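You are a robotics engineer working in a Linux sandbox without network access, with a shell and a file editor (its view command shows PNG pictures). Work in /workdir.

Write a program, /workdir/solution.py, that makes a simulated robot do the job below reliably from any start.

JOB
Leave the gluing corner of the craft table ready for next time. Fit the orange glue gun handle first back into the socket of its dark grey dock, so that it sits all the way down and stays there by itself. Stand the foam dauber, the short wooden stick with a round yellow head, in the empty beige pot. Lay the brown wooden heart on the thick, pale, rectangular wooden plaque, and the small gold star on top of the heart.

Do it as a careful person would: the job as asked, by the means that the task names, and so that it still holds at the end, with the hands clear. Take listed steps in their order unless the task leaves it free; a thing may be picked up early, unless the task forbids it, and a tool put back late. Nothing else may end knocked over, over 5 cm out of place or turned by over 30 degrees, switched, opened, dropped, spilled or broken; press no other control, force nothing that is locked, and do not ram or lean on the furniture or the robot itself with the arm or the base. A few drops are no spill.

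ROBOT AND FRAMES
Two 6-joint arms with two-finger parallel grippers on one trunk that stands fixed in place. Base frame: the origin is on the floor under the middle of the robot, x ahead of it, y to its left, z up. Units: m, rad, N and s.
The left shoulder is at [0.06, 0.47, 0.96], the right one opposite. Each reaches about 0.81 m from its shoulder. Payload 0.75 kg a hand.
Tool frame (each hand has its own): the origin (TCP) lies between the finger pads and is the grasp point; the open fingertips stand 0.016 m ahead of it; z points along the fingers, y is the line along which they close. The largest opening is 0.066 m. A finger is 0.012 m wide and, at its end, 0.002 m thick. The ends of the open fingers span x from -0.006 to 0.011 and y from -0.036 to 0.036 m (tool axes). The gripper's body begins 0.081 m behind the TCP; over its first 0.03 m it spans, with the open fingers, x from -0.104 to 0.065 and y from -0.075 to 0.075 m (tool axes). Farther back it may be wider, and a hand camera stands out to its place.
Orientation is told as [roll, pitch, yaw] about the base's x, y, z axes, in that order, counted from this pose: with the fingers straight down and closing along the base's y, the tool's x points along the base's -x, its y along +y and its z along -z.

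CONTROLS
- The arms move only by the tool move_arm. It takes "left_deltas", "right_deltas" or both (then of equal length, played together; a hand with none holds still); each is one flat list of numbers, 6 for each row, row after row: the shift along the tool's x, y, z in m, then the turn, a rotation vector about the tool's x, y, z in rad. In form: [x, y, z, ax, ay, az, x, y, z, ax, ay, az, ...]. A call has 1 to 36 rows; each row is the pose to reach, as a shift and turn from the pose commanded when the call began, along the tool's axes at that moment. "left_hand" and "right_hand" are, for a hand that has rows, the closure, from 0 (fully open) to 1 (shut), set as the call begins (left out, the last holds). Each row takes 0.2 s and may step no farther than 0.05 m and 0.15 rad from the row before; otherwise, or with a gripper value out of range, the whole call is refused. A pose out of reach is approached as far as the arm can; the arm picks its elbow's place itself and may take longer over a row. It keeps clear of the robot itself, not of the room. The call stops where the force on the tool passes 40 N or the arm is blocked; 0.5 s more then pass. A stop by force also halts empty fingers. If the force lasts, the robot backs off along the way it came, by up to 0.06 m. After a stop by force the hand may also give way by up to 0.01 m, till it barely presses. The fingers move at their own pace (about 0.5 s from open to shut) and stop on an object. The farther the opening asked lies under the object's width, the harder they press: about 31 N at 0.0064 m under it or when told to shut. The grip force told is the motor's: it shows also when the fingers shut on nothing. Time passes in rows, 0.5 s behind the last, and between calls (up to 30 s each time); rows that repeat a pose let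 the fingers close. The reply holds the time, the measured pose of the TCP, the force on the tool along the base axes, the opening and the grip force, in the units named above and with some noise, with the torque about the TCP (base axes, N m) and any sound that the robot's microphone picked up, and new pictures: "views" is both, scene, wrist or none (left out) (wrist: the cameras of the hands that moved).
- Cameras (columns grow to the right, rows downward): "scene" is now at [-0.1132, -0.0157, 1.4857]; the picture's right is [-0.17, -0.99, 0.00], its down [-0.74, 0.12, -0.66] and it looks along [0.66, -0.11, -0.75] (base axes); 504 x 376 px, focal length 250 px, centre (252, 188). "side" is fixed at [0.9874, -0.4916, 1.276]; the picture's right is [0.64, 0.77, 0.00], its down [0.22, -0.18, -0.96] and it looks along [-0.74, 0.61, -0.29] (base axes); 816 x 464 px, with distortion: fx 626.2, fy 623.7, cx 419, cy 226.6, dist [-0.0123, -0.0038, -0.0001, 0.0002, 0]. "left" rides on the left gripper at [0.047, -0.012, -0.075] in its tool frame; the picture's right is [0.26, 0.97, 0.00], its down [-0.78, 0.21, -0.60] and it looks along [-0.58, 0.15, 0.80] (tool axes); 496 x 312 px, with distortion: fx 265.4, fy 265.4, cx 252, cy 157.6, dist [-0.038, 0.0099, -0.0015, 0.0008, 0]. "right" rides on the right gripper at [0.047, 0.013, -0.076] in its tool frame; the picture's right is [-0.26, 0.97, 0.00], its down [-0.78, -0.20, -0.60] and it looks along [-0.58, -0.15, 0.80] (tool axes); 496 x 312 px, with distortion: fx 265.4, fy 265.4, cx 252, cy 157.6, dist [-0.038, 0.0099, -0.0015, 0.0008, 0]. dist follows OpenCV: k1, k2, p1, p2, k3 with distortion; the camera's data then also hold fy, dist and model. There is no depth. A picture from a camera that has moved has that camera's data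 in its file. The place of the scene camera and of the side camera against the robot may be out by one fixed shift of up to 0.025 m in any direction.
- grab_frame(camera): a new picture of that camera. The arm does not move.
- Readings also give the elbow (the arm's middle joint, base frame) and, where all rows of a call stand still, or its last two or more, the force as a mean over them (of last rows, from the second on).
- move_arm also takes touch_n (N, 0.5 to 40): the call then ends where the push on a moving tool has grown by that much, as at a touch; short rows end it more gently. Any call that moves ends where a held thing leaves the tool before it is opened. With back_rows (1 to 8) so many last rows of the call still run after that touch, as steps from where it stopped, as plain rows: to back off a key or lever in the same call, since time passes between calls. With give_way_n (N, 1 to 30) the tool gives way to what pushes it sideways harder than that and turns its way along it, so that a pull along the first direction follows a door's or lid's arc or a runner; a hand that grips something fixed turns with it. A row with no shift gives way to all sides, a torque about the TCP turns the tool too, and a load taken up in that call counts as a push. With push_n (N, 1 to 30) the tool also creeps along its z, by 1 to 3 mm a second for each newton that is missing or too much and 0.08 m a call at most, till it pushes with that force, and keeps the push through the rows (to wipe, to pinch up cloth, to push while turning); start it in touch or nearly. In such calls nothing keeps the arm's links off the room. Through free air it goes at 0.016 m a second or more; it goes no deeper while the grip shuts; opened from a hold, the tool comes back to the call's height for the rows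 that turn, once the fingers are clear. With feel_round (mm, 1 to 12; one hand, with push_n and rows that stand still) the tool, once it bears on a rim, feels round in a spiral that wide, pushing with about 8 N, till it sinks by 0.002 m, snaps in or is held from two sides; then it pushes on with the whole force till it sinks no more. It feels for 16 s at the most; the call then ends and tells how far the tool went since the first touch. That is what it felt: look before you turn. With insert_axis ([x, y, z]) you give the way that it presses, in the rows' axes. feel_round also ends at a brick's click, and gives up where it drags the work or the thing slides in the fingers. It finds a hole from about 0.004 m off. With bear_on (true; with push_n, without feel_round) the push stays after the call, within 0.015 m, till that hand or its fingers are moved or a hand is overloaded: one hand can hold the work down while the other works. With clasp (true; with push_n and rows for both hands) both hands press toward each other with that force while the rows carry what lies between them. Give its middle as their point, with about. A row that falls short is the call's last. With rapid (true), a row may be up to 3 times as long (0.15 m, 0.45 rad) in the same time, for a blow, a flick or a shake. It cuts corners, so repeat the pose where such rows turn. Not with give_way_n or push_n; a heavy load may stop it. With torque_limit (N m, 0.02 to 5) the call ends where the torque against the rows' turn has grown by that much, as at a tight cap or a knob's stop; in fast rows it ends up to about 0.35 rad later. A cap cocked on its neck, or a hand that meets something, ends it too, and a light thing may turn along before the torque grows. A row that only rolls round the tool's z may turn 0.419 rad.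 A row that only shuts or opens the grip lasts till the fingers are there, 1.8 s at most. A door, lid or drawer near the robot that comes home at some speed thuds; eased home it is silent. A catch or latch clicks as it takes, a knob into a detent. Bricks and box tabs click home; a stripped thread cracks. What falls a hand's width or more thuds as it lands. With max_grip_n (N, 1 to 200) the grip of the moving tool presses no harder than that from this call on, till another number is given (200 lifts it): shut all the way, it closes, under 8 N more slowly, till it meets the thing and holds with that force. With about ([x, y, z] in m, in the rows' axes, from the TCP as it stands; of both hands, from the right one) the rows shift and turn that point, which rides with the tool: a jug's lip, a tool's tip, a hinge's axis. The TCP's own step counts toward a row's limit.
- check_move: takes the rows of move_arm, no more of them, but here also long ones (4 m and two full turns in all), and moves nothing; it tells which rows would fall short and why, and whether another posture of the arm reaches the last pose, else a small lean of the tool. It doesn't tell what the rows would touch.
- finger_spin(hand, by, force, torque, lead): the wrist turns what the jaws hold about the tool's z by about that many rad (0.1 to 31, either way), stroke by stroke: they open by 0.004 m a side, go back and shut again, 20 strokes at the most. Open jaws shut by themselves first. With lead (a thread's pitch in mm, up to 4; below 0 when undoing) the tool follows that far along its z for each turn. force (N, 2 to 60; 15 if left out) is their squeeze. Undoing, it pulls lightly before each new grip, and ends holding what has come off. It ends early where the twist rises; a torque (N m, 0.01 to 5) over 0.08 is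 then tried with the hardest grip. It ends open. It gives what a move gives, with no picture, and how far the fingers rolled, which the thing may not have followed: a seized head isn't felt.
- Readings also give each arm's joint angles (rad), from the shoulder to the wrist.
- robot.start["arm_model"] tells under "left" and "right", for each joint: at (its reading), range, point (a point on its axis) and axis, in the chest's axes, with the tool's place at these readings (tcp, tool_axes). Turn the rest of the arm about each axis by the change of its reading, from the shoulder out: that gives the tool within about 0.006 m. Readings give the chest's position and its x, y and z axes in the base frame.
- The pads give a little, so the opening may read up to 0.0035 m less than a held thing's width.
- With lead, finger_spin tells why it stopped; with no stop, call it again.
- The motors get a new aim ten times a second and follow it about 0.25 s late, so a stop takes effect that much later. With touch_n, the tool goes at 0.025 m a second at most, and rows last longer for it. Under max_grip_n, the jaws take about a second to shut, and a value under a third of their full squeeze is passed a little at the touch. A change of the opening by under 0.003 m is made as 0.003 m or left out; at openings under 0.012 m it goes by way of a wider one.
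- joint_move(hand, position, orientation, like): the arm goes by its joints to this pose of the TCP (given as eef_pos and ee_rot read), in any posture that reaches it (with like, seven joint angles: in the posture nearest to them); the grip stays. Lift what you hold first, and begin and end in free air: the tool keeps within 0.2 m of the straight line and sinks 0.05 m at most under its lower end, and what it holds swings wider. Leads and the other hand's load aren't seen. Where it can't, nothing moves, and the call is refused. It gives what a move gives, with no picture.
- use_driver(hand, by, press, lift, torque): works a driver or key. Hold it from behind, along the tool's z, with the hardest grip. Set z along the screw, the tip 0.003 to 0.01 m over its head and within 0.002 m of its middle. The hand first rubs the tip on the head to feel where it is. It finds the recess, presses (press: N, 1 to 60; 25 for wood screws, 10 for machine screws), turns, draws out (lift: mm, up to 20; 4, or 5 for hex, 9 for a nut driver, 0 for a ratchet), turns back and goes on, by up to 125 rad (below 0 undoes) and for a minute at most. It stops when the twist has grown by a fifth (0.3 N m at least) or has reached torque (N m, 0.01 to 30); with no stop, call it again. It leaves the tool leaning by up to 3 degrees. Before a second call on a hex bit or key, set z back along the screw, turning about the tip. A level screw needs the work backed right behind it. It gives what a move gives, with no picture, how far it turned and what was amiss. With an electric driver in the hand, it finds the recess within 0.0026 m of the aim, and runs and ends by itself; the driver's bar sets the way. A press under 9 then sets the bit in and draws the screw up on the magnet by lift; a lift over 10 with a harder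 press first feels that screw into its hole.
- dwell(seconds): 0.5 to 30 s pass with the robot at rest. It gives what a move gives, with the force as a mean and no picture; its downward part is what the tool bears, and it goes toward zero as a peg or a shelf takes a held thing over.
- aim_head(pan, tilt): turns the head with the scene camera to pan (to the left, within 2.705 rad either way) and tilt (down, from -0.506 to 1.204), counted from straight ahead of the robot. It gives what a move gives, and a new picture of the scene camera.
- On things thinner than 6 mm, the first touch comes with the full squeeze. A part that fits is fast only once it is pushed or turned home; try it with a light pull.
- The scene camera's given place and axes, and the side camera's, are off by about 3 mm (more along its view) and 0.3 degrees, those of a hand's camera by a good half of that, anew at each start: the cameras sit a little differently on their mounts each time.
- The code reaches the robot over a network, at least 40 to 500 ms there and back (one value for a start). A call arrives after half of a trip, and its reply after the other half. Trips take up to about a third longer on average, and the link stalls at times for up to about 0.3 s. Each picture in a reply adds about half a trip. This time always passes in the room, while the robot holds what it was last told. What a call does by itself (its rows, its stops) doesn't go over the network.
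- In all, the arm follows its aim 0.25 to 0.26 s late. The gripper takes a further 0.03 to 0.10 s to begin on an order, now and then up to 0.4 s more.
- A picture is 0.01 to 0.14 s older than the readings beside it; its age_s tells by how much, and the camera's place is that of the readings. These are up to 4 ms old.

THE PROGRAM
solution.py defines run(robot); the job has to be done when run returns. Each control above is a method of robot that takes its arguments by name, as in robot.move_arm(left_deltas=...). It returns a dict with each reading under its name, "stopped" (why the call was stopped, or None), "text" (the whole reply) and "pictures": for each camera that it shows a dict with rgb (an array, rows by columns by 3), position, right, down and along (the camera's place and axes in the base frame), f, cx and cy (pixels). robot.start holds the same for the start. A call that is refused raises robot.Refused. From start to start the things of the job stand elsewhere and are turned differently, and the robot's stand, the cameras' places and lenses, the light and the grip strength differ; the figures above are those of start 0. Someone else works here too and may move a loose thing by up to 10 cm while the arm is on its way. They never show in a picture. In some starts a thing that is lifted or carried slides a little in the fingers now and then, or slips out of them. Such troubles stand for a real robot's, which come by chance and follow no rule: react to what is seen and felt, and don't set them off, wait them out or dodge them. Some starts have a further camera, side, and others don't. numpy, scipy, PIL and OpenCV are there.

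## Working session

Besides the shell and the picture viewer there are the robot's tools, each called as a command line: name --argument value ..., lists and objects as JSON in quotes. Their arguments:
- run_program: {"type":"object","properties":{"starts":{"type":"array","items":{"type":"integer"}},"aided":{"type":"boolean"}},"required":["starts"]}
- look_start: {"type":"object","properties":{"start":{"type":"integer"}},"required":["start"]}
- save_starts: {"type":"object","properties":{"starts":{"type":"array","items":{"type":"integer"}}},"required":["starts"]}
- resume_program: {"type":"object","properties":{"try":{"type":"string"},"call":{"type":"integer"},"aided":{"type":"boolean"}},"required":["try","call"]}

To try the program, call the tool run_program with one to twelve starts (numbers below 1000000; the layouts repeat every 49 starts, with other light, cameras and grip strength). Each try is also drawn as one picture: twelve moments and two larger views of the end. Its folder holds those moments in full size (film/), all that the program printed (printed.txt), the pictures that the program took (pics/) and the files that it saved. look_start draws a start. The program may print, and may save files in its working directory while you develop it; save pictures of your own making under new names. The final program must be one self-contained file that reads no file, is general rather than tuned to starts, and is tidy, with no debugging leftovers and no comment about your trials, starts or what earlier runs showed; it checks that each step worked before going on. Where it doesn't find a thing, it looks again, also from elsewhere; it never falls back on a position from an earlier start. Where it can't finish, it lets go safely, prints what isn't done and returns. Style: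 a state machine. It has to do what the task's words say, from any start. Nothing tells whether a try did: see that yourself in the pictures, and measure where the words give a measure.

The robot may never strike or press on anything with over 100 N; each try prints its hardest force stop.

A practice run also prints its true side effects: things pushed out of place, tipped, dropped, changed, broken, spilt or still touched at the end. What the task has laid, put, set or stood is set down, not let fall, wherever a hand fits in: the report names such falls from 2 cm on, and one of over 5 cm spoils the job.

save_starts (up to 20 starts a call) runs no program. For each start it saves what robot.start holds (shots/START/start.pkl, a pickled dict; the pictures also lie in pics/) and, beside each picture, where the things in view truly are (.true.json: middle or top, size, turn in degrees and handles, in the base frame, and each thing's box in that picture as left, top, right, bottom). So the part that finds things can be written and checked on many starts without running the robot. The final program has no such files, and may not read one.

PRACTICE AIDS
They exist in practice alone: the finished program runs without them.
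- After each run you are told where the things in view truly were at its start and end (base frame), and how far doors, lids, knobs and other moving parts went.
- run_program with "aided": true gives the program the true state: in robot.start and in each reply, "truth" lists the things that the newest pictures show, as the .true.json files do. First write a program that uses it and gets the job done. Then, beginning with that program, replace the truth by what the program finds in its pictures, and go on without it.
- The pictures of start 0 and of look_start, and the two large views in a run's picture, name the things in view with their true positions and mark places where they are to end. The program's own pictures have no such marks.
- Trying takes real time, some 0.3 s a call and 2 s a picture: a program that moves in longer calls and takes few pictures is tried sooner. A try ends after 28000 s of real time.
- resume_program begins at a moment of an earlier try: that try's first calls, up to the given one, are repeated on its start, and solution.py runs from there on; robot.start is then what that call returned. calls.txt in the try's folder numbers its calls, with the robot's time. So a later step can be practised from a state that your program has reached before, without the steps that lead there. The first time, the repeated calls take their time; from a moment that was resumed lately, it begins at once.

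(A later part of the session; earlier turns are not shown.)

run_program --starts '[134,135,136,137,147,148]' --aided false

```text
start 134: the program ran to its end; ended at 374 s after 153 calls; force stops 0; side effects: none; picture: runs/032_start134/film.png
truly, at the start (base frame, m): glue gun middle [0.507, -0.229, 0.928], turned 135.0 degrees; glue dock top [0.651, -0.156, 0.876], turned -135.0 degrees; foam dauber middle [0.5, 0.114, 0.91], turned -17.0 degrees; stir stick pot middle [0.547, 0.039, 0.9], turned 81.0 degrees; wooden heart middle [0.398, -0.006, 0.865], turned 166.0 degrees; pine plaque middle [0.296, -0.159, 0.867], turned 171.0 degrees; star charm middle [0.366, -0.26, 0.862], turned -159.0 degrees; glue gun trigger middle [0.525, -0.21, 0.938], turned to -0.0 degrees (shut 0.0, open 15.0); gold foil seal middle [0.587, 0.148, 0.874], turned 135.0 degrees; glue gun dock middle [0.622, -0.127, 0.881], turned -135.0 degrees; glue gun dock power switch middle [0.637, -0.084, 0.879], slid to 0.0 (shut 0.0, open 0.012); gold foil seal middle [0.629, 0.106, 0.874], turned 135.0 degrees; foil seal rack middle [0.629, 0.106, 0.867], turned 135.0 degrees
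truly, at the end (base frame, m): glue gun middle [0.647, -0.148, 0.944], turned -135.0 degrees; glue dock top [0.651, -0.156, 0.876], turned -135.0 degrees; foam dauber middle [0.547, 0.038, 0.914], turned -50.0 degrees; stir stick pot middle [0.547, 0.039, 0.9], turned 81.0 degrees; wooden heart middle [0.296, -0.158, 0.879], turned 151.0 degrees; pine plaque middle [0.296, -0.158, 0.867], turned 171.0 degrees; star charm middle [0.295, -0.16, 0.886], turned -135.0 degrees
truly, parts that move: glue gun trigger turns from 0 (shut) to 15 (open) degrees: -0 at the start, -0 to -0 on the way, -0 at the end; glue gun dock power switch slides from 0 (shut) to 12 (open) mm: 0 at the start, 0 to 0 on the way, 0 at the end; seal embosser lever turns from 0 (shut) to 55 (open) degrees: -0 at the start, -0 to -0 on the way, -0 at the end
The gluing corner is ready.

start 135: the program ran to its end; ended at 430 s after 192 calls; force stops 0; side effects: none; picture: runs/032_start135/film.png
truly, at the start (base frame, m): glue gun middle [0.57, -0.054, 0.928], turned 180.0 degrees; glue dock top [0.62, 0.1, 0.876], turned -90.0 degrees; foam dauber middle [0.403, 0.087, 0.91], turned -41.0 degrees; stir stick pot middle [0.385, 0.181, 0.9], turned -149.0 degrees; wooden heart middle [0.481, -0.101, 0.865], turned 93.0 degrees; pine plaque middle [0.343, -0.1, 0.867], turned -66.0 degrees; star charm middle [0.478, -0.182, 0.862], turned 158.0 degrees; gold foil seal middle [0.36, 0.27, 0.874], turned 180.0 degrees; gold foil seal middle [0.42, 0.27, 0.874], turned 180.0 degrees; foil seal rack middle [0.42, 0.27, 0.867], turned 180.0 degrees; gold foil seal middle [0.48, 0.27, 0.874], turned 180.0 degrees; glue gun trigger middle [0.57, -0.028, 0.938], turned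 to -0.0 degrees (shut 0.0, open 15.0); glue gun dock power switch middle [0.56, 0.141, 0.879], slid to 0.0 (shut 0.0, open 0.012); glue gun dock middle [0.58, 0.1, 0.881], turned -90.0 degrees; seal embosser lever middle [0.39, 0.515, 0.993], turned to -0.0 degrees (shut 0.0, open 55.0); seal embosser middle [0.39, 0.47, 0.888], turned 0.0 degrees
truly, at the end (base frame, m): glue gun middle [0.615, 0.099, 0.944], turned -91.0 degrees; glue dock top [0.62, 0.1, 0.876], turned -90.0 degrees; foam dauber middle [0.386, 0.18, 0.914], turned -46.0 degrees; stir stick pot middle [0.385, 0.181, 0.9], turned -149.0 degrees; wooden heart middle [0.344, -0.093, 0.879], turned 103.0 degrees; pine plaque middle [0.344, -0.099, 0.867], turned -66.0 degrees; star charm middle [0.338, -0.093, 0.886], turned -174.0 degrees; seal embosser lever middle [0.39, 0.515, 0.993], turned to -0.0 degrees (shut 0.0, open 55.0); seal embosser middle [0.39, 0.47, 0.888], turned 0.0 degrees; gold foil seal middle [0.36, 0.27, 0.874], turned 180.0 degrees; gold foil seal middle [0.42, 0.27, 0.874], turned 180.0 degrees; foil seal rack middle [0.42, 0.27, 0.867], turned 180.0 degrees; gold foil seal middle [0.48, 0.27, 0.874], turned 180.0 degrees
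truly, parts that move: glue gun trigger turns from 0 (shut) to 15 (open) degrees: -0 at the start, -0 to -0 on the way, -0 at the end; glue gun dock power switch slides from 0 (shut) to 12 (open) mm: 0 at the start, 0 to 0 on the way, 0 at the end; seal embosser lever turns from 0 (shut) to 55 (open) degrees: -0 at the start, -0 to -0 on the way, -0 at the end; roller embosser crank turns from 0 (shut) to 360 (open) degrees: 0 at the start, 0 to 0 on the way, 0 at the end; roller embosser roller turns from 0 (shut) to 360 (open) degrees: -0 at the start, -0 to -0 on the way, -0 at the end
The gluing corner is ready.

start 136: the program ran to its end; ended at 494 s after 218 calls; force stops 0; side effects: none; picture: runs/032_start136/film.png
truly, at the start (base frame, m): glue gun middle [0.62, -0.054, 0.928], turned 180.0 degrees; glue dock top [0.67, 0.1, 0.876], turned -90.0 degrees; foam dauber middle [0.369, 0.159, 0.91], turned 127.0 degrees; stir stick pot middle [0.462, 0.18, 0.9], turned 131.0 degrees; wooden heart middle [0.45, 0.008, 0.865], turned -76.0 degrees; pine plaque middle [0.468, -0.133, 0.867], turned -25.0 degrees; star charm middle [0.555, -0.16, 0.862], turned 161.0 degrees; gold foil seal middle [0.41, 0.27, 0.874], turned 180.0 degrees; gold foil seal middle [0.47, 0.27, 0.874], turned 180.0 degrees; foil seal rack middle [0.47, 0.27, 0.867], turned 180.0 degrees; gold foil seal middle [0.53, 0.27, 0.874], turned 180.0 degrees; seal embosser lever middle [0.44, 0.515, 0.993], turned to -0.0 degrees (shut 0.0, open 55.0); glue gun dock power switch middle [0.61, 0.141, 0.879], slid to 0.0 (shut 0.0, open 0.012); glue gun trigger middle [0.62, -0.028, 0.938], turned to -0.0 degrees (shut 0.0, open 15.0); seal embosser middle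 [0.44, 0.47, 0.888], turned 0.0 degrees; glue gun dock middle [0.63, 0.1, 0.881], turned -90.0 degrees
truly, at the end (base frame, m): glue gun middle [0.665, 0.099, 0.944], turned -90.0 degrees; glue dock top [0.67, 0.1, 0.876], turned -90.0 degrees; foam dauber middle [0.462, 0.179, 0.914], turned 134.0 degrees; stir stick pot middle [0.462, 0.18, 0.9], turned 131.0 degrees; wooden heart middle [0.467, -0.138, 0.879], turned -75.0 degrees; pine plaque middle [0.468, -0.133, 0.867], turned -25.0 degrees; star charm middle [0.467, -0.137, 0.886], turned 169.0 degrees; seal embosser lever middle [0.44, 0.515, 0.993], turned to -0.0 degrees (shut 0.0, open 55.0); seal embosser middle [0.44, 0.47, 0.888], turned 0.0 degrees; gold foil seal middle [0.41, 0.27, 0.874], turned 180.0 degrees; gold foil seal middle [0.47, 0.27, 0.874], turned 180.0 degrees; foil seal rack middle [0.47, 0.27, 0.867], turned 180.0 degrees; gold foil seal middle [0.53, 0.27, 0.874], turned 180.0 degrees
truly, parts that move: seal embosser lever turns from 0 (shut) to 55 (open) degrees: -0 at the start, -0 to -0 on the way, -0 at the end; glue gun dock power switch slides from 0 (shut) to 12 (open) mm: 0 at the start, 0 to 0 on the way, 0 at the end; glue gun trigger turns from 0 (shut) to 15 (open) degrees: -0 at the start, -0 to -0 on the way, -0 at the end; roller embosser crank turns from 0 (shut) to 360 (open) degrees: 0 at the start, 0 to 0 on the way, 0 at the end
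The gluing corner is ready.

start 137: the program ran to its end; ended at 384 s after 174 calls; force stops 0; side effects: none; picture: runs/032_start137/film.png
truly, at the start (base frame, m): glue gun middle [0.57, -0.053, 0.928], turned -180.0 degrees; glue dock top [0.62, 0.1, 0.876], turned -90.0 degrees; foam dauber middle [0.408, 0.179, 0.91], turned 64.0 degrees; stir stick pot middle [0.338, 0.157, 0.9], turned -92.0 degrees; wooden heart middle [0.391, 0.049, 0.865], turned -157.0 degrees; pine plaque middle [0.376, -0.078, 0.867], turned -171.0 degrees; star charm middle [0.474, -0.077, 0.862], turned -90.0 degrees; gold foil seal middle [0.36, 0.27, 0.874], turned -180.0 degrees; gold foil seal middle [0.42, 0.27, 0.874], turned -180.0 degrees; foil seal rack middle [0.42, 0.27, 0.867], turned -180.0 degrees; gold foil seal middle [0.48, 0.27, 0.874], turned -180.0 degrees; glue gun trigger middle [0.57, -0.027, 0.938], turned to -0.0 degrees (shut 0.0, open 15.0); glue gun dock power switch middle [0.56, 0.141, 0.879], slid to 0.0 (shut 0.0, open 0.012); glue gun dock middle [0.58, 0.1, 0.881], turned -90.0 degrees; seal embosser lever middle [0.39, 0.515, 0.993], turned to -0.0 degrees (shut 0.0, open 55.0)
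truly, at the end (base frame, m): glue gun middle [0.614, 0.099, 0.944], turned -91.0 degrees; glue dock top [0.62, 0.1, 0.876], turned -90.0 degrees; foam dauber middle [0.337, 0.156, 0.914], turned 54.0 degrees; stir stick pot middle [0.338, 0.157, 0.9], turned -92.0 degrees; wooden heart middle [0.377, -0.077, 0.879], turned -142.0 degrees; pine plaque middle [0.376, -0.077, 0.867], turned -171.0 degrees; star charm middle [0.381, -0.079, 0.886], turned -75.0 degrees; seal embosser lever middle [0.39, 0.515, 0.993], turned to -0.0 degrees (shut 0.0, open 55.0); seal embosser middle [0.39, 0.47, 0.888], turned 0.0 degrees; gold foil seal middle [0.36, 0.27, 0.874], turned -180.0 degrees; gold foil seal middle [0.42, 0.27, 0.874], turned -180.0 degrees; foil seal rack middle [0.42, 0.27, 0.867], turned -180.0 degrees; gold foil seal middle [0.48, 0.27, 0.874], turned -180.0 degrees
truly, parts that move: glue gun trigger turns from 0 (shut) to 15 (open) degrees: -0 at the start, -0 to -0 on the way, -0 at the end; glue gun dock power switch slides from 0 (shut) to 12 (open) mm: 0 at the start, 0 to 0 on the way, 0 at the end; seal embosser lever turns from 0 (shut) to 55 (open) degrees: -0 at the start, -0 to -0 on the way, -0 at the end; roller embosser crank turns from 0 (shut) to 360 (open) degrees: 0 at the start, 0 to 0 on the way, 0 at the end
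The gluing corner is ready.

start 147: the program ran to its end; ended at 414 s after 165 calls; force stops 0; side effects: none; picture: runs/032_start147/film.png
truly, at the start (base frame, m): glue gun middle [0.57, -0.103, 0.928], turned -180.0 degrees; glue dock top [0.62, 0.05, 0.876], turned -90.0 degrees; foam dauber middle [0.33, 0.082, 0.91], turned 23.0 degrees; stir stick pot middle [0.412, 0.111, 0.9], turned 36.0 degrees; wooden heart middle [0.395, -0.044, 0.865], turned 73.0 degrees; pine plaque middle [0.413, -0.203, 0.867], turned 166.0 degrees; star charm middle [0.478, -0.115, 0.862], turned -43.0 degrees; gold foil seal middle [0.36, 0.22, 0.874], turned -180.0 degrees; gold foil seal middle [0.42, 0.22, 0.874], turned -180.0 degrees; foil seal rack middle [0.42, 0.22, 0.867], turned -180.0 degrees; glue gun trigger middle [0.57, -0.077, 0.938], turned to -0.0 degrees (shut 0.0, open 15.0); gold foil seal middle [0.48, 0.22, 0.874], turned -180.0 degrees; glue gun dock power switch middle [0.56, 0.091, 0.879], slid to 0.0 (shut 0.0, open 0.012); glue gun dock middle [0.58, 0.05, 0.881], turned -90.0 degrees; seal embosser lever middle [0.39, 0.465, 0.993], turned to -0.0 degrees (shut 0.0, open 55.0); greeting card middle [0.637, 0.185, 0.874], turned -180.0 degrees
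truly, at the end (base frame, m): glue gun middle [0.613, 0.05, 0.944], turned -90.0 degrees; glue dock top [0.62, 0.05, 0.876], turned -90.0 degrees; foam dauber middle [0.411, 0.11, 0.914], turned 18.0 degrees; stir stick pot middle [0.412, 0.111, 0.9], turned 36.0 degrees; wooden heart middle [0.421, -0.201, 0.879], turned 56.0 degrees; pine plaque middle [0.414, -0.203, 0.867], turned 166.0 degrees; star charm middle [0.42, -0.2, 0.886], turned -27.0 degrees; seal embosser lever middle [0.39, 0.465, 0.993], turned to -0.0 degrees (shut 0.0, open 55.0); seal embosser middle [0.39, 0.42, 0.888], turned 0.0 degrees; gold foil seal middle [0.36, 0.22, 0.874], turned -180.0 degrees; gold foil seal middle [0.42, 0.22, 0.874], turned -180.0 degrees; foil seal rack middle [0.42, 0.22, 0.867], turned -180.0 degrees; gold foil seal middle [0.48, 0.22, 0.874], turned -180.0 degrees
truly, parts that move: glue gun trigger turns from 0 (shut) to 15 (open) degrees: -0 at the start, -0 to -0 on the way, -0 at the end; glue gun dock power switch slides from 0 (shut) to 12 (open) mm: 0 at the start, 0 to 0 on the way, 0 at the end; seal embosser lever turns from 0 (shut) to 55 (open) degrees: -0 at the start, -0 to -0 on the way, -0 at the end; roller embosser crank turns from 0 (shut) to 360 (open) degrees: 0 at the start, 0 to 0 on the way, 0 at the end
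The gluing corner is ready.

start 148: the program ran to its end; ended at 365 s after 165 calls; force stops 0; side effects: none; picture: runs/032_start148/film.png
truly, at the start (base frame, m): glue gun middle [0.57, -0.054, 0.928], turned 180.0 degrees; glue dock top [0.62, 0.1, 0.876], turned -90.0 degrees; foam dauber middle [0.418, 0.08, 0.91], turned 73.0 degrees; stir stick pot middle [0.43, 0.19, 0.9], turned 114.0 degrees; wooden heart middle [0.357, -0.005, 0.865], turned 161.0 degrees; pine plaque middle [0.373, -0.137, 0.867], turned 178.0 degrees; star charm middle [0.626, -0.121, 0.862], turned -43.0 degrees; gold foil seal middle [0.36, 0.27, 0.874], turned 180.0 degrees; gold foil seal middle [0.42, 0.27, 0.874], turned 180.0 degrees; foil seal rack middle [0.42, 0.27, 0.867], turned 180.0 degrees; gold foil seal middle [0.48, 0.27, 0.874], turned 180.0 degrees; glue gun trigger middle [0.57, -0.028, 0.938], turned to -0.0 degrees (shut 0.0, open 15.0); glue gun dock power switch middle [0.56, 0.141, 0.879], slid to 0.0 (shut 0.0, open 0.012); glue gun dock middle [0.58, 0.1, 0.881], turned -90.0 degrees
truly, at the end (base frame, m): glue gun middle [0.616, 0.101, 0.944], turned -91.0 degrees; glue dock top [0.62, 0.1, 0.876], turned -90.0 degrees; foam dauber middle [0.431, 0.19, 0.914], turned 88.0 degrees; stir stick pot middle [0.43, 0.19, 0.9], turned 114.0 degrees; wooden heart middle [0.375, -0.135, 0.879], turned 148.0 degrees; pine plaque middle [0.373, -0.137, 0.867], turned 178.0 degrees; star charm middle [0.376, -0.137, 0.886], turned -5.0 degrees; seal embosser lever middle [0.39, 0.515, 0.993], turned to -0.0 degrees (shut 0.0, open 55.0); seal embosser middle [0.39, 0.47, 0.888], turned 0.0 degrees; gold foil seal middle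 [0.36, 0.27, 0.874], turned 180.0 degrees; gold foil seal middle [0.42, 0.27, 0.874], turned 180.0 degrees; foil seal rack middle [0.42, 0.27, 0.867], turned 180.0 degrees; gold foil seal middle [0.48, 0.27, 0.874], turned 180.0 degrees
truly, parts that move: glue gun trigger turns from 0 (shut) to 15 (open) degrees: -0 at the start, -0 to -0 on the way, -0 at the end; glue gun dock power switch slides from 0 (shut) to 12 (open) mm: 0 at the start, 0 to 0 on the way, 0 at the end; seal embosser lever turns from 0 (shut) to 55 (open) degrees: -0 at the start, -0 to -0 on the way, -0 at the end; roller embosser crank turns from 0 (shut) to 360 (open) degrees: 0 at the start, 0 to 0 on the way, 0 at the end
The gluing corner is ready.
```

run_program --starts '[40,41,42,43,44,45,46,47,48]' --aided false

```text
start 40: the program ran to its end; ended at 416 s after 178 calls; force stops 0; side effects: none; picture: runs/033_start40/film.png
truly, at the start (base frame, m): glue gun middle [0.57, -0.104, 0.928], turned 180.0 degrees; glue dock top [0.62, 0.05, 0.876], turned -90.0 degrees; foam dauber middle [0.346, 0.049, 0.91], turned 117.0 degrees; stir stick pot middle [0.357, 0.152, 0.9], turned -4.0 degrees; wooden heart middle [0.338, -0.058, 0.865], turned 100.0 degrees; pine plaque middle [0.409, -0.214, 0.867], turned -4.0 degrees; star charm middle [0.597, -0.234, 0.862], turned 155.0 degrees; gold foil seal middle [0.36, 0.22, 0.874], turned 180.0 degrees; gold foil seal middle [0.42, 0.22, 0.874], turned 180.0 degrees; foil seal rack middle [0.42, 0.22, 0.867], turned 180.0 degrees; gold foil seal middle [0.48, 0.22, 0.874], turned 180.0 degrees; glue gun trigger middle [0.57, -0.078, 0.938], turned to -0.0 degrees (shut 0.0, open 15.0); glue gun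 dock power switch middle [0.56, 0.091, 0.879], slid to 0.0 (shut 0.0, open 0.012); glue gun dock middle [0.58, 0.05, 0.881], turned -90.0 degrees; seal embosser lever middle [0.39, 0.465, 0.993], turned to -0.0 degrees (shut 0.0, open 55.0)
truly, at the end (base frame, m): glue gun middle [0.615, 0.052, 0.944], turned -90.0 degrees; glue dock top [0.62, 0.05, 0.876], turned -90.0 degrees; foam dauber middle [0.357, 0.15, 0.914], turned 135.0 degrees; stir stick pot middle [0.357, 0.152, 0.9], turned -4.0 degrees; wooden heart middle [0.406, -0.212, 0.879], turned 75.0 degrees; pine plaque middle [0.409, -0.214, 0.867], turned -4.0 degrees; star charm middle [0.4, -0.211, 0.886], turned 168.0 degrees; seal embosser lever middle [0.39, 0.465, 0.993], turned to -0.0 degrees (shut 0.0, open 55.0); seal embosser middle [0.39, 0.42, 0.888], turned 0.0 degrees; gold foil seal middle [0.36, 0.22, 0.874], turned 180.0 degrees; gold foil seal middle [0.42, 0.22, 0.874], turned 180.0 degrees; foil seal rack middle [0.42, 0.22, 0.867], turned 180.0 degrees
truly, parts that move: glue gun trigger turns from 0 (shut) to 15 (open) degrees: -0 at the start, -0 to -0 on the way, -0 at the end; glue gun dock power switch slides from 0 (shut) to 12 (open) mm: 0 at the start, 0 to 0 on the way, 0 at the end; seal embosser lever turns from 0 (shut) to 55 (open) degrees: -0 at the start, -0 to -0 on the way, -0 at the end; roller embosser crank turns from 0 (shut) to 360 (open) degrees: 0 at the start, 0 to 0 on the way, 0 at the end
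The gluing corner is ready.

start 41: the program ran to its end; ended at 1014 s after 405 calls; force stops 0; side effects: wood heart on the floor; star on the floor; picture: runs/033_start41/film.png
truly, at the start (base frame, m): glue gun middle [0.57, -0.004, 0.928], turned 180.0 degrees; glue dock top [0.62, 0.15, 0.876], turned -90.0 degrees; foam dauber middle [0.379, 0.159, 0.91], turned 97.0 degrees; stir stick pot middle [0.352, 0.23, 0.9], turned 58.0 degrees; wooden heart middle [0.485, -0.009, 0.865], turned 27.0 degrees; pine plaque middle [0.332, -0.07, 0.867], turned 87.0 degrees; star charm middle [0.429, -0.104, 0.862], turned -14.0 degrees; gold foil seal middle [0.36, 0.32, 0.874], turned 180.0 degrees; gold foil seal middle [0.42, 0.32, 0.874], turned 180.0 degrees; foil seal rack middle [0.42, 0.32, 0.867], turned 180.0 degrees; gold foil seal middle [0.48, 0.32, 0.874], turned 180.0 degrees; glue gun dock power switch middle [0.56, 0.191, 0.879], slid to 0.0 (shut 0.0, open 0.012); glue gun trigger middle [0.57, 0.022, 0.938], turned to -0.0 degrees (shut 0.0, open 15.0); glue gun dock middle [0.58, 0.15, 0.881], turned -90.0 degrees; seal embosser lever middle [0.39, 0.565, 0.993], turned to -0.0 degrees (shut 0.0, open 55.0); greeting card middle [0.637, 0.285, 0.874], turned 180.0 degrees
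truly, at the end (base frame, m): glue gun middle [0.614, 0.151, 0.944], turned -88.0 degrees; glue dock top [0.62, 0.15, 0.876], turned -90.0 degrees; foam dauber middle [0.351, 0.229, 0.914], turned 110.0 degrees; stir stick pot middle [0.352, 0.23, 0.9], turned 58.0 degrees; wooden heart middle [0.37, -0.203, 0.005], turned -126.0 degrees; pine plaque middle [0.332, -0.07, 0.867], turned 88.0 degrees; star charm middle [0.183, -0.05, 0.002], turned -61.0 degrees; seal embosser lever middle [0.39, 0.565, 0.993], turned to -0.0 degrees (shut 0.0, open 55.0); seal embosser middle [0.39, 0.52, 0.888], turned 0.0 degrees; gold foil seal middle [0.36, 0.32, 0.874], turned 180.0 degrees; gold foil seal middle [0.42, 0.32, 0.874], turned 180.0 degrees; foil seal rack middle [0.42, 0.32, 0.867], turned 180.0 degrees; gold foil seal middle [0.48, 0.32, 0.874], turned 180.0 degrees
truly, parts that move: glue gun dock power switch slides from 0 (shut) to 12 (open) mm: 0 at the start, 0 to 0 on the way, 0 at the end; glue gun trigger turns from 0 (shut) to 15 (open) degrees: -0 at the start, -0 to -0 on the way, -0 at the end; seal embosser lever turns from 0 (shut) to 55 (open) degrees: -0 at the start, -0 to -0 on the way, -0 at the end; roller embosser crank turns from 0 (shut) to 360 (open) degrees: 0 at the start, 0 to 0 on the way, 0 at the end
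grip: the fingers have shut to 0.000 m, which does not fit the heart
Not done: the heart on the plaque; the star on the heart.

start 42: the program ran to its end; ended at 388 s after 171 calls; force stops 0; side effects: none; picture: runs/033_start42/film.png
truly, at the start (base frame, m): glue gun middle [0.507, -0.158, 0.928], turned 135.0 degrees; glue dock top [0.651, -0.085, 0.876], turned -135.0 degrees; foam dauber middle [0.391, 0.053, 0.91], turned -127.0 degrees; stir stick pot middle [0.535, 0.127, 0.9], turned -54.0 degrees; wooden heart middle [0.436, -0.046, 0.865], turned -151.0 degrees; pine plaque middle [0.288, -0.085, 0.867], turned -44.0 degrees; star charm middle [0.413, -0.123, 0.862], turned 135.0 degrees; glue gun trigger middle [0.525, -0.14, 0.938], turned to -0.0 degrees (shut 0.0, open 15.0); glue gun dock middle [0.622, -0.057, 0.881], turned -135.0 degrees; gold foil seal middle [0.587, 0.219, 0.874], turned 135.0 degrees; glue gun dock power switch middle [0.637, -0.013, 0.879], slid to 0.0 (shut 0.0, open 0.012); gold foil seal middle [0.629, 0.177, 0.874], turned 135.0 degrees; foil seal rack middle [0.629, 0.177, 0.867], turned 135.0 degrees
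truly, at the end (base frame, m): glue gun middle [0.647, -0.08, 0.944], turned -135.0 degrees; glue dock top [0.651, -0.085, 0.876], turned -135.0 degrees; foam dauber middle [0.535, 0.128, 0.914], turned -135.0 degrees; stir stick pot middle [0.535, 0.127, 0.9], turned -54.0 degrees; wooden heart middle [0.33, 0.009, 0.865], turned -145.0 degrees; pine plaque middle [0.288, -0.085, 0.867], turned -44.0 degrees; star charm middle [0.328, 0.009, 0.872], turned 139.0 degrees
truly, parts that move: glue gun trigger turns from 0 (shut) to 15 (open) degrees: -0 at the start, -0 to -0 on the way, -0 at the end; glue gun dock power switch slides from 0 (shut) to 12 (open) mm: 0 at the start, 0 to 0 on the way, 0 at the end; roller embosser crank turns from 0 (shut) to 360 (open) degrees: 0 at the start, 0 to 0 on the way, 0 at the end; seal embosser lever turns from 0 (shut) to 55 (open) degrees: -0 at the start, -0 to -0 on the way, -0 at the end
The gluing corner is ready.

start 43: the program ran to its end; ended at 418 s after 167 calls; force stops 0; side effects: none; picture: runs/033_start43/film.png
truly, at the start (base frame, m): glue gun middle [0.57, -0.054, 0.928], turned 180.0 degrees; glue dock top [0.62, 0.1, 0.876], turned -90.0 degrees; foam dauber middle [0.441, 0.012, 0.91], turned 118.0 degrees; stir stick pot middle [0.333, 0.11, 0.9], turned -23.0 degrees; wooden heart middle [0.338, 0.013, 0.865], turned 14.0 degrees; pine plaque middle [0.384, -0.149, 0.867], turned 89.0 degrees; star charm middle [0.515, -0.086, 0.862], turned 2.0 degrees; gold foil seal middle [0.36, 0.27, 0.874], turned 180.0 degrees; gold foil seal middle [0.42, 0.27, 0.874], turned 180.0 degrees; foil seal rack middle [0.42, 0.27, 0.867], turned 180.0 degrees; glue gun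 trigger middle [0.57, -0.028, 0.938], turned to -0.0 degrees (shut 0.0, open 15.0); gold foil seal middle [0.48, 0.27, 0.874], turned 180.0 degrees; glue gun dock power switch middle [0.56, 0.141, 0.879], slid to 0.0 (shut 0.0, open 0.012); glue gun dock middle [0.58, 0.1, 0.881], turned -90.0 degrees
truly, at the end (base frame, m): glue gun middle [0.616, 0.1, 0.944], turned -90.0 degrees; glue dock top [0.62, 0.1, 0.876], turned -90.0 degrees; foam dauber middle [0.334, 0.112, 0.914], turned 129.0 degrees; stir stick pot middle [0.333, 0.11, 0.9], turned -23.0 degrees; wooden heart middle [0.39, -0.151, 0.879], turned -1.0 degrees; pine plaque middle [0.389, -0.152, 0.867], turned 89.0 degrees; star charm middle [0.391, -0.148, 0.886], turned 10.0 degrees; seal embosser lever middle [0.39, 0.515, 0.993], turned to -0.0 degrees (shut 0.0, open 55.0); seal embosser middle [0.39, 0.47, 0.888], turned 0.0 degrees; gold foil seal middle [0.36, 0.27, 0.874], turned 180.0 degrees; gold foil seal middle [0.42, 0.27, 0.874], turned 180.0 degrees; foil seal rack middle [0.42, 0.27, 0.867], turned 180.0 degrees; gold foil seal middle [0.48, 0.27, 0.874], turned 180.0 degrees
truly, parts that move: glue gun trigger turns from 0 (shut) to 15 (open) degrees: -0 at the start, -0 to -0 on the way, -0 at the end; glue gun dock power switch slides from 0 (shut) to 12 (open) mm: 0 at the start, 0 to 0 on the way, 0 at the end; seal embosser lever turns from 0 (shut) to 55 (open) degrees: -0 at the start, -0 to -0 on the way, -0 at the end; roller embosser crank turns from 0 (shut) to 360 (open) degrees: 0 at the start, 0 to 0 on the way, 0 at the end
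The gluing corner is ready.

start 44: the program ran to its end; ended at 453 s after 187 calls; force stops 0; side effects: none; picture: runs/033_start44/film.png
truly, at the start (base frame, m): glue gun middle [0.57, -0.104, 0.928], turned 180.0 degrees; glue dock top [0.62, 0.05, 0.876], turned -90.0 degrees; foam dauber middle [0.377, 0.059, 0.91], turned 156.0 degrees; stir stick pot middle [0.411, 0.141, 0.9], turned 149.0 degrees; wooden heart middle [0.479, -0.096, 0.865], turned 165.0 degrees; pine plaque middle [0.353, -0.175, 0.867], turned 52.0 degrees; star charm middle [0.493, -0.194, 0.862], turned 18.0 degrees; gold foil seal middle [0.36, 0.22, 0.874], turned 180.0 degrees; gold foil seal middle [0.42, 0.22, 0.874], turned 180.0 degrees; foil seal rack middle [0.42, 0.22, 0.867], turned 180.0 degrees; glue gun trigger middle [0.57, -0.078, 0.938], turned to -0.0 degrees (shut 0.0, open 15.0); gold foil seal middle [0.48, 0.22, 0.874], turned 180.0 degrees; glue gun dock power switch middle [0.56, 0.091, 0.879], slid to 0.0 (shut 0.0, open 0.012); glue gun dock middle [0.58, 0.05, 0.881], turned -90.0 degrees; seal embosser lever middle [0.39, 0.465, 0.993], turned to -0.0 degrees (shut 0.0, open 55.0); seal embosser middle [0.39, 0.42, 0.888], turned 0.0 degrees
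truly, at the end (base frame, m): glue gun middle [0.614, 0.049, 0.944], turned -89.0 degrees; glue dock top [0.62, 0.05, 0.876], turned -90.0 degrees; foam dauber middle [0.412, 0.141, 0.914], turned 153.0 degrees; stir stick pot middle [0.411, 0.141, 0.9], turned 149.0 degrees; wooden heart middle [0.361, -0.173, 0.879], turned 153.0 degrees; pine plaque middle [0.353, -0.175, 0.867], turned 52.0 degrees; star charm middle [0.36, -0.173, 0.886], turned 43.0 degrees; seal embosser lever middle [0.39, 0.465, 0.993], turned to -0.0 degrees (shut 0.0, open 55.0); seal embosser middle [0.39, 0.42, 0.888], turned 0.0 degrees; gold foil seal middle [0.36, 0.22, 0.874], turned 180.0 degrees; gold foil seal middle [0.42, 0.22, 0.874], turned 180.0 degrees; foil seal rack middle [0.42, 0.22, 0.867], turned 180.0 degrees; gold foil seal middle [0.48, 0.22, 0.874], turned 180.0 degrees
truly, parts that move: glue gun trigger turns from 0 (shut) to 15 (open) degrees: -0 at the start, -0 to -0 on the way, -0 at the end; glue gun dock power switch slides from 0 (shut) to 12 (open) mm: 0 at the start, 0 to 0 on the way, 0 at the end; seal embosser lever turns from 0 (shut) to 55 (open) degrees: -0 at the start, -0 to -0 on the way, -0 at the end; roller embosser crank turns from 0 (shut) to 360 (open) degrees: 0 at the start, 0 to 0 on the way, 0 at the end
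The gluing corner is ready.

start 45: the program ran to its end; ended at 435 s after 188 calls; force stops 0; side effects: none; picture: runs/033_start45/film.png
truly, at the start (base frame, m): glue gun middle [0.57, -0.053, 0.928], turned -180.0 degrees; glue dock top [0.62, 0.1, 0.876], turned -90.0 degrees; foam dauber middle [0.347, 0.134, 0.91], turned 155.0 degrees; stir stick pot middle [0.421, 0.161, 0.9], turned 172.0 degrees; wooden heart middle [0.399, 0.012, 0.865], turned 85.0 degrees; pine plaque middle [0.378, -0.111, 0.867], turned 104.0 degrees; star charm middle [0.478, -0.137, 0.862], turned -55.0 degrees; gold foil seal middle [0.36, 0.27, 0.874], turned -180.0 degrees; gold foil seal middle [0.42, 0.27, 0.874], turned -180.0 degrees; foil seal rack middle [0.42, 0.27, 0.867], turned -180.0 degrees; gold foil seal middle [0.48, 0.27, 0.874], turned -180.0 degrees; glue gun dock power switch middle [0.56, 0.141, 0.879], slid to 0.0 (shut 0.0, open 0.012); glue gun trigger middle [0.57, -0.027, 0.938], turned to -0.0 degrees (shut 0.0, open 15.0); glue gun dock middle [0.58, 0.1, 0.881], turned -90.0 degrees; seal embosser lever middle [0.39, 0.515, 0.993], turned to -0.0 degrees (shut 0.0, open 55.0)
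truly, at the end (base frame, m): glue gun middle [0.614, 0.101, 0.944], turned -89.0 degrees; glue dock top [0.62, 0.1, 0.876], turned -90.0 degrees; foam dauber middle [0.417, 0.097, 0.914], turned 171.0 degrees; stir stick pot middle [0.417, 0.097, 0.9], turned 171.0 degrees; wooden heart middle [0.379, -0.116, 0.879], turned 73.0 degrees; pine plaque middle [0.378, -0.111, 0.867], turned 104.0 degrees; star charm middle [0.38, -0.117, 0.886], turned -59.0 degrees; seal embosser lever middle [0.39, 0.515, 0.993], turned to -0.0 degrees (shut 0.0, open 55.0); seal embosser middle [0.39, 0.47, 0.888], turned 0.0 degrees; gold foil seal middle [0.36, 0.27, 0.874], turned -180.0 degrees; gold foil seal middle [0.42, 0.27, 0.874], turned -180.0 degrees; foil seal rack middle [0.42, 0.27, 0.867], turned -180.0 degrees; gold foil seal middle [0.48, 0.27, 0.874], turned -180.0 degrees
truly, parts that move: glue gun dock power switch slides from 0 (shut) to 12 (open) mm: 0 at the start, 0 to 0 on the way, 0 at the end; glue gun trigger turns from 0 (shut) to 15 (open) degrees: -0 at the start, -0 to -0 on the way, -0 at the end; seal embosser lever turns from 0 (shut) to 55 (open) degrees: -0 at the start, -0 to -0 on the way, -0 at the end; roller embosser crank turns from 0 (shut) to 360 (open) degrees: 0 at the start, 0 to 0 on the way, 0 at the end
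The gluing corner is ready.

start 46: the program ran to its end; ended at 372 s after 166 calls; force stops 0; side effects: none; picture: runs/033_start46/film.png
truly, at the start (base frame, m): glue gun middle [0.62, -0.004, 0.928], turned 180.0 degrees; glue dock top [0.67, 0.15, 0.876], turned -90.0 degrees; foam dauber middle [0.418, 0.162, 0.91], turned -142.0 degrees; stir stick pot middle [0.465, 0.234, 0.9], turned 168.0 degrees; wooden heart middle [0.401, 0.034, 0.865], turned -97.0 degrees; pine plaque middle [0.424, -0.106, 0.867], turned 102.0 degrees; star charm middle [0.525, -0.095, 0.862], turned -178.0 degrees; gold foil seal middle [0.41, 0.32, 0.874], turned 180.0 degrees; gold foil seal middle [0.47, 0.32, 0.874], turned 180.0 degrees; foil seal rack middle [0.47, 0.32, 0.867], turned 180.0 degrees; gold foil seal middle [0.53, 0.32, 0.874], turned 180.0 degrees; glue gun dock power switch middle [0.61, 0.191, 0.879], slid to 0.0 (shut 0.0, open 0.012); glue gun trigger middle [0.62, 0.022, 0.938], turned to -0.0 degrees (shut 0.0, open 15.0); glue gun dock middle [0.63, 0.15, 0.881], turned -90.0 degrees; seal embosser lever middle [0.44, 0.565, 0.993], turned to -0.0 degrees (shut 0.0, open 55.0)
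truly, at the end (base frame, m): glue gun middle [0.664, 0.15, 0.944], turned -89.0 degrees; glue dock top [0.67, 0.15, 0.876], turned -90.0 degrees; foam dauber middle [0.467, 0.235, 0.914], turned -132.0 degrees; stir stick pot middle [0.465, 0.234, 0.9], turned 168.0 degrees; wooden heart middle [0.425, -0.108, 0.879], turned -108.0 degrees; pine plaque middle [0.424, -0.106, 0.867], turned 102.0 degrees; star charm middle [0.427, -0.107, 0.886], turned -173.0 degrees; seal embosser lever middle [0.44, 0.565, 0.993], turned to -0.0 degrees (shut 0.0, open 55.0); seal embosser middle [0.44, 0.52, 0.888], turned 0.0 degrees; gold foil seal middle [0.41, 0.32, 0.874], turned 180.0 degrees; gold foil seal middle [0.47, 0.32, 0.874], turned 180.0 degrees; foil seal rack middle [0.47, 0.32, 0.867], turned 180.0 degrees; gold foil seal middle [0.53, 0.32, 0.874], turned 180.0 degrees
truly, parts that move: glue gun dock power switch slides from 0 (shut) to 12 (open) mm: 0 at the start, 0 to 0 on the way, 0 at the end; glue gun trigger turns from 0 (shut) to 15 (open) degrees: -0 at the start, -0 to -0 on the way, -0 at the end; seal embosser lever turns from 0 (shut) to 55 (open) degrees: -0 at the start, -0 to -0 on the way, -0 at the end; roller embosser crank turns from 0 (shut) to 360 (open) degrees: 0 at the start, 0 to 0 on the way, 0 at the end
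The gluing corner is ready.

start 47: the program ran to its end; ended at 439 s after 181 calls; force stops 0; side effects: none; picture: runs/033_start47/film.png
truly, at the start (base frame, m): glue gun middle [0.57, -0.103, 0.928], turned -180.0 degrees; glue dock top [0.62, 0.05, 0.876], turned -90.0 degrees; foam dauber middle [0.341, 0.052, 0.91], turned -67.0 degrees; stir stick pot middle [0.431, 0.121, 0.9], turned -5.0 degrees; wooden heart middle [0.393, -0.039, 0.865], turned -22.0 degrees; pine plaque middle [0.406, -0.19, 0.867], turned 96.0 degrees; star charm middle [0.51, -0.134, 0.862], turned 68.0 degrees; gold foil seal middle [0.36, 0.22, 0.874], turned -180.0 degrees; gold foil seal middle [0.42, 0.22, 0.874], turned -180.0 degrees; foil seal rack middle [0.42, 0.22, 0.867], turned -180.0 degrees; gold foil seal middle [0.48, 0.22, 0.874], turned -180.0 degrees; glue gun dock power switch middle [0.56, 0.091, 0.879], slid to 0.0 (shut 0.0, open 0.012); seal embosser lever middle [0.39, 0.465, 0.993], turned to -0.0 degrees (shut 0.0, open 55.0); glue gun trigger middle [0.57, -0.077, 0.938], turned to -0.0 degrees (shut 0.0, open 15.0); glue gun dock middle [0.58, 0.05, 0.881], turned -90.0 degrees; seal embosser middle [0.39, 0.42, 0.888], turned 0.0 degrees
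truly, at the end (base frame, m): glue gun middle [0.614, 0.052, 0.944], turned -91.0 degrees; glue dock top [0.62, 0.05, 0.876], turned -90.0 degrees; foam dauber middle [0.431, 0.121, 0.914], turned -68.0 degrees; stir stick pot middle [0.431, 0.121, 0.9], turned -5.0 degrees; wooden heart middle [0.41, -0.191, 0.879], turned -32.0 degrees; pine plaque middle [0.406, -0.19, 0.867], turned 96.0 degrees; star charm middle [0.413, -0.188, 0.886], turned 68.0 degrees; seal embosser lever middle [0.39, 0.465, 0.993], turned to -0.0 degrees (shut 0.0, open 55.0); seal embosser middle [0.39, 0.42, 0.888], turned 0.0 degrees; gold foil seal middle [0.36, 0.22, 0.874], turned -180.0 degrees; gold foil seal middle [0.42, 0.22, 0.874], turned -180.0 degrees; foil seal rack middle [0.42, 0.22, 0.867], turned -180.0 degrees; gold foil seal middle [0.48, 0.22, 0.874], turned -180.0 degrees
truly, parts that move: glue gun dock power switch slides from 0 (shut) to 12 (open) mm: 0 at the start, 0 to 0 on the way, 0 at the end; seal embosser lever turns from 0 (shut) to 55 (open) degrees: -0 at the start, -0 to -0 on the way, -0 at the end; glue gun trigger turns from 0 (shut) to 15 (open) degrees: -0 at the start, -0 to -0 on the way, -0 at the end; roller embosser crank turns from 0 (shut) to 360 (open) degrees: 0 at the start, 0 to 0 on the way, 0 at the end
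The gluing corner is ready.

start 48: the program ran to its end; ended at 365 s after 156 calls; force stops 0; side effects: none; picture: runs/033_start48/film.png
truly, at the start (base frame, m): glue gun middle [0.57, 0.047, 0.928], turned -180.0 degrees; glue dock top [0.62, 0.2, 0.876], turned -90.0 degrees; foam dauber middle [0.444, 0.278, 0.91], turned 9.0 degrees; stir stick pot middle [0.365, 0.257, 0.9], turned -10.0 degrees; wooden heart middle [0.359, 0.101, 0.865], turned -95.0 degrees; pine plaque middle [0.412, -0.05, 0.867], turned 3.0 degrees; star charm middle [0.512, 0.031, 0.862], turned 111.0 degrees; gold foil seal middle [0.36, 0.37, 0.874], turned -180.0 degrees; gold foil seal middle [0.42, 0.37, 0.874], turned -180.0 degrees; foil seal rack middle [0.42, 0.37, 0.867], turned -180.0 degrees; gold foil seal middle [0.48, 0.37, 0.874], turned -180.0 degrees; glue gun dock power switch middle [0.56, 0.241, 0.879], slid to 0.0 (shut 0.0, open 0.012); seal embosser lever middle [0.39, 0.615, 0.993], turned to -0.0 degrees (shut 0.0, open 55.0); glue gun dock middle [0.58, 0.2, 0.881], turned -90.0 degrees; glue gun trigger middle [0.57, 0.073, 0.938], turned to -0.0 degrees (shut 0.0, open 15.0); seal embosser middle [0.39, 0.57, 0.888], turned 0.0 degrees
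truly, at the end (base frame, m): glue gun middle [0.614, 0.202, 0.944], turned -90.0 degrees; glue dock top [0.62, 0.2, 0.876], turned -90.0 degrees; foam dauber middle [0.365, 0.257, 0.914], turned 11.0 degrees; stir stick pot middle [0.365, 0.257, 0.9], turned -10.0 degrees; wooden heart middle [0.414, -0.04, 0.879], turned -109.0 degrees; pine plaque middle [0.412, -0.05, 0.867], turned 3.0 degrees; star charm middle [0.411, -0.041, 0.886], turned 101.0 degrees; seal embosser lever middle [0.39, 0.615, 0.993], turned to -0.0 degrees (shut 0.0, open 55.0); gold foil seal middle [0.36, 0.37, 0.874], turned -180.0 degrees; seal embosser middle [0.39, 0.57, 0.888], turned 0.0 degrees; gold foil seal middle [0.42, 0.37, 0.874], turned -180.0 degrees; foil seal rack middle [0.42, 0.37, 0.867], turned -180.0 degrees; gold foil seal middle [0.48, 0.37, 0.874], turned -180.0 degrees
truly, parts that move: glue gun dock power switch slides from 0 (shut) to 12 (open) mm: 0 at the start, 0 to 0 on the way, 0 at the end; seal embosser lever turns from 0 (shut) to 55 (open) degrees: -0 at the start, -0 to -0 on the way, -0 at the end; glue gun trigger turns from 0 (shut) to 15 (open) degrees: -0 at the start, -0 to -0 on the way, -0 at the end; roller embosser crank turns from 0 (shut) to 360 (open) degrees: 0 at the start, 0 to 0 on the way, 0 at the end
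The gluing corner is ready.
```

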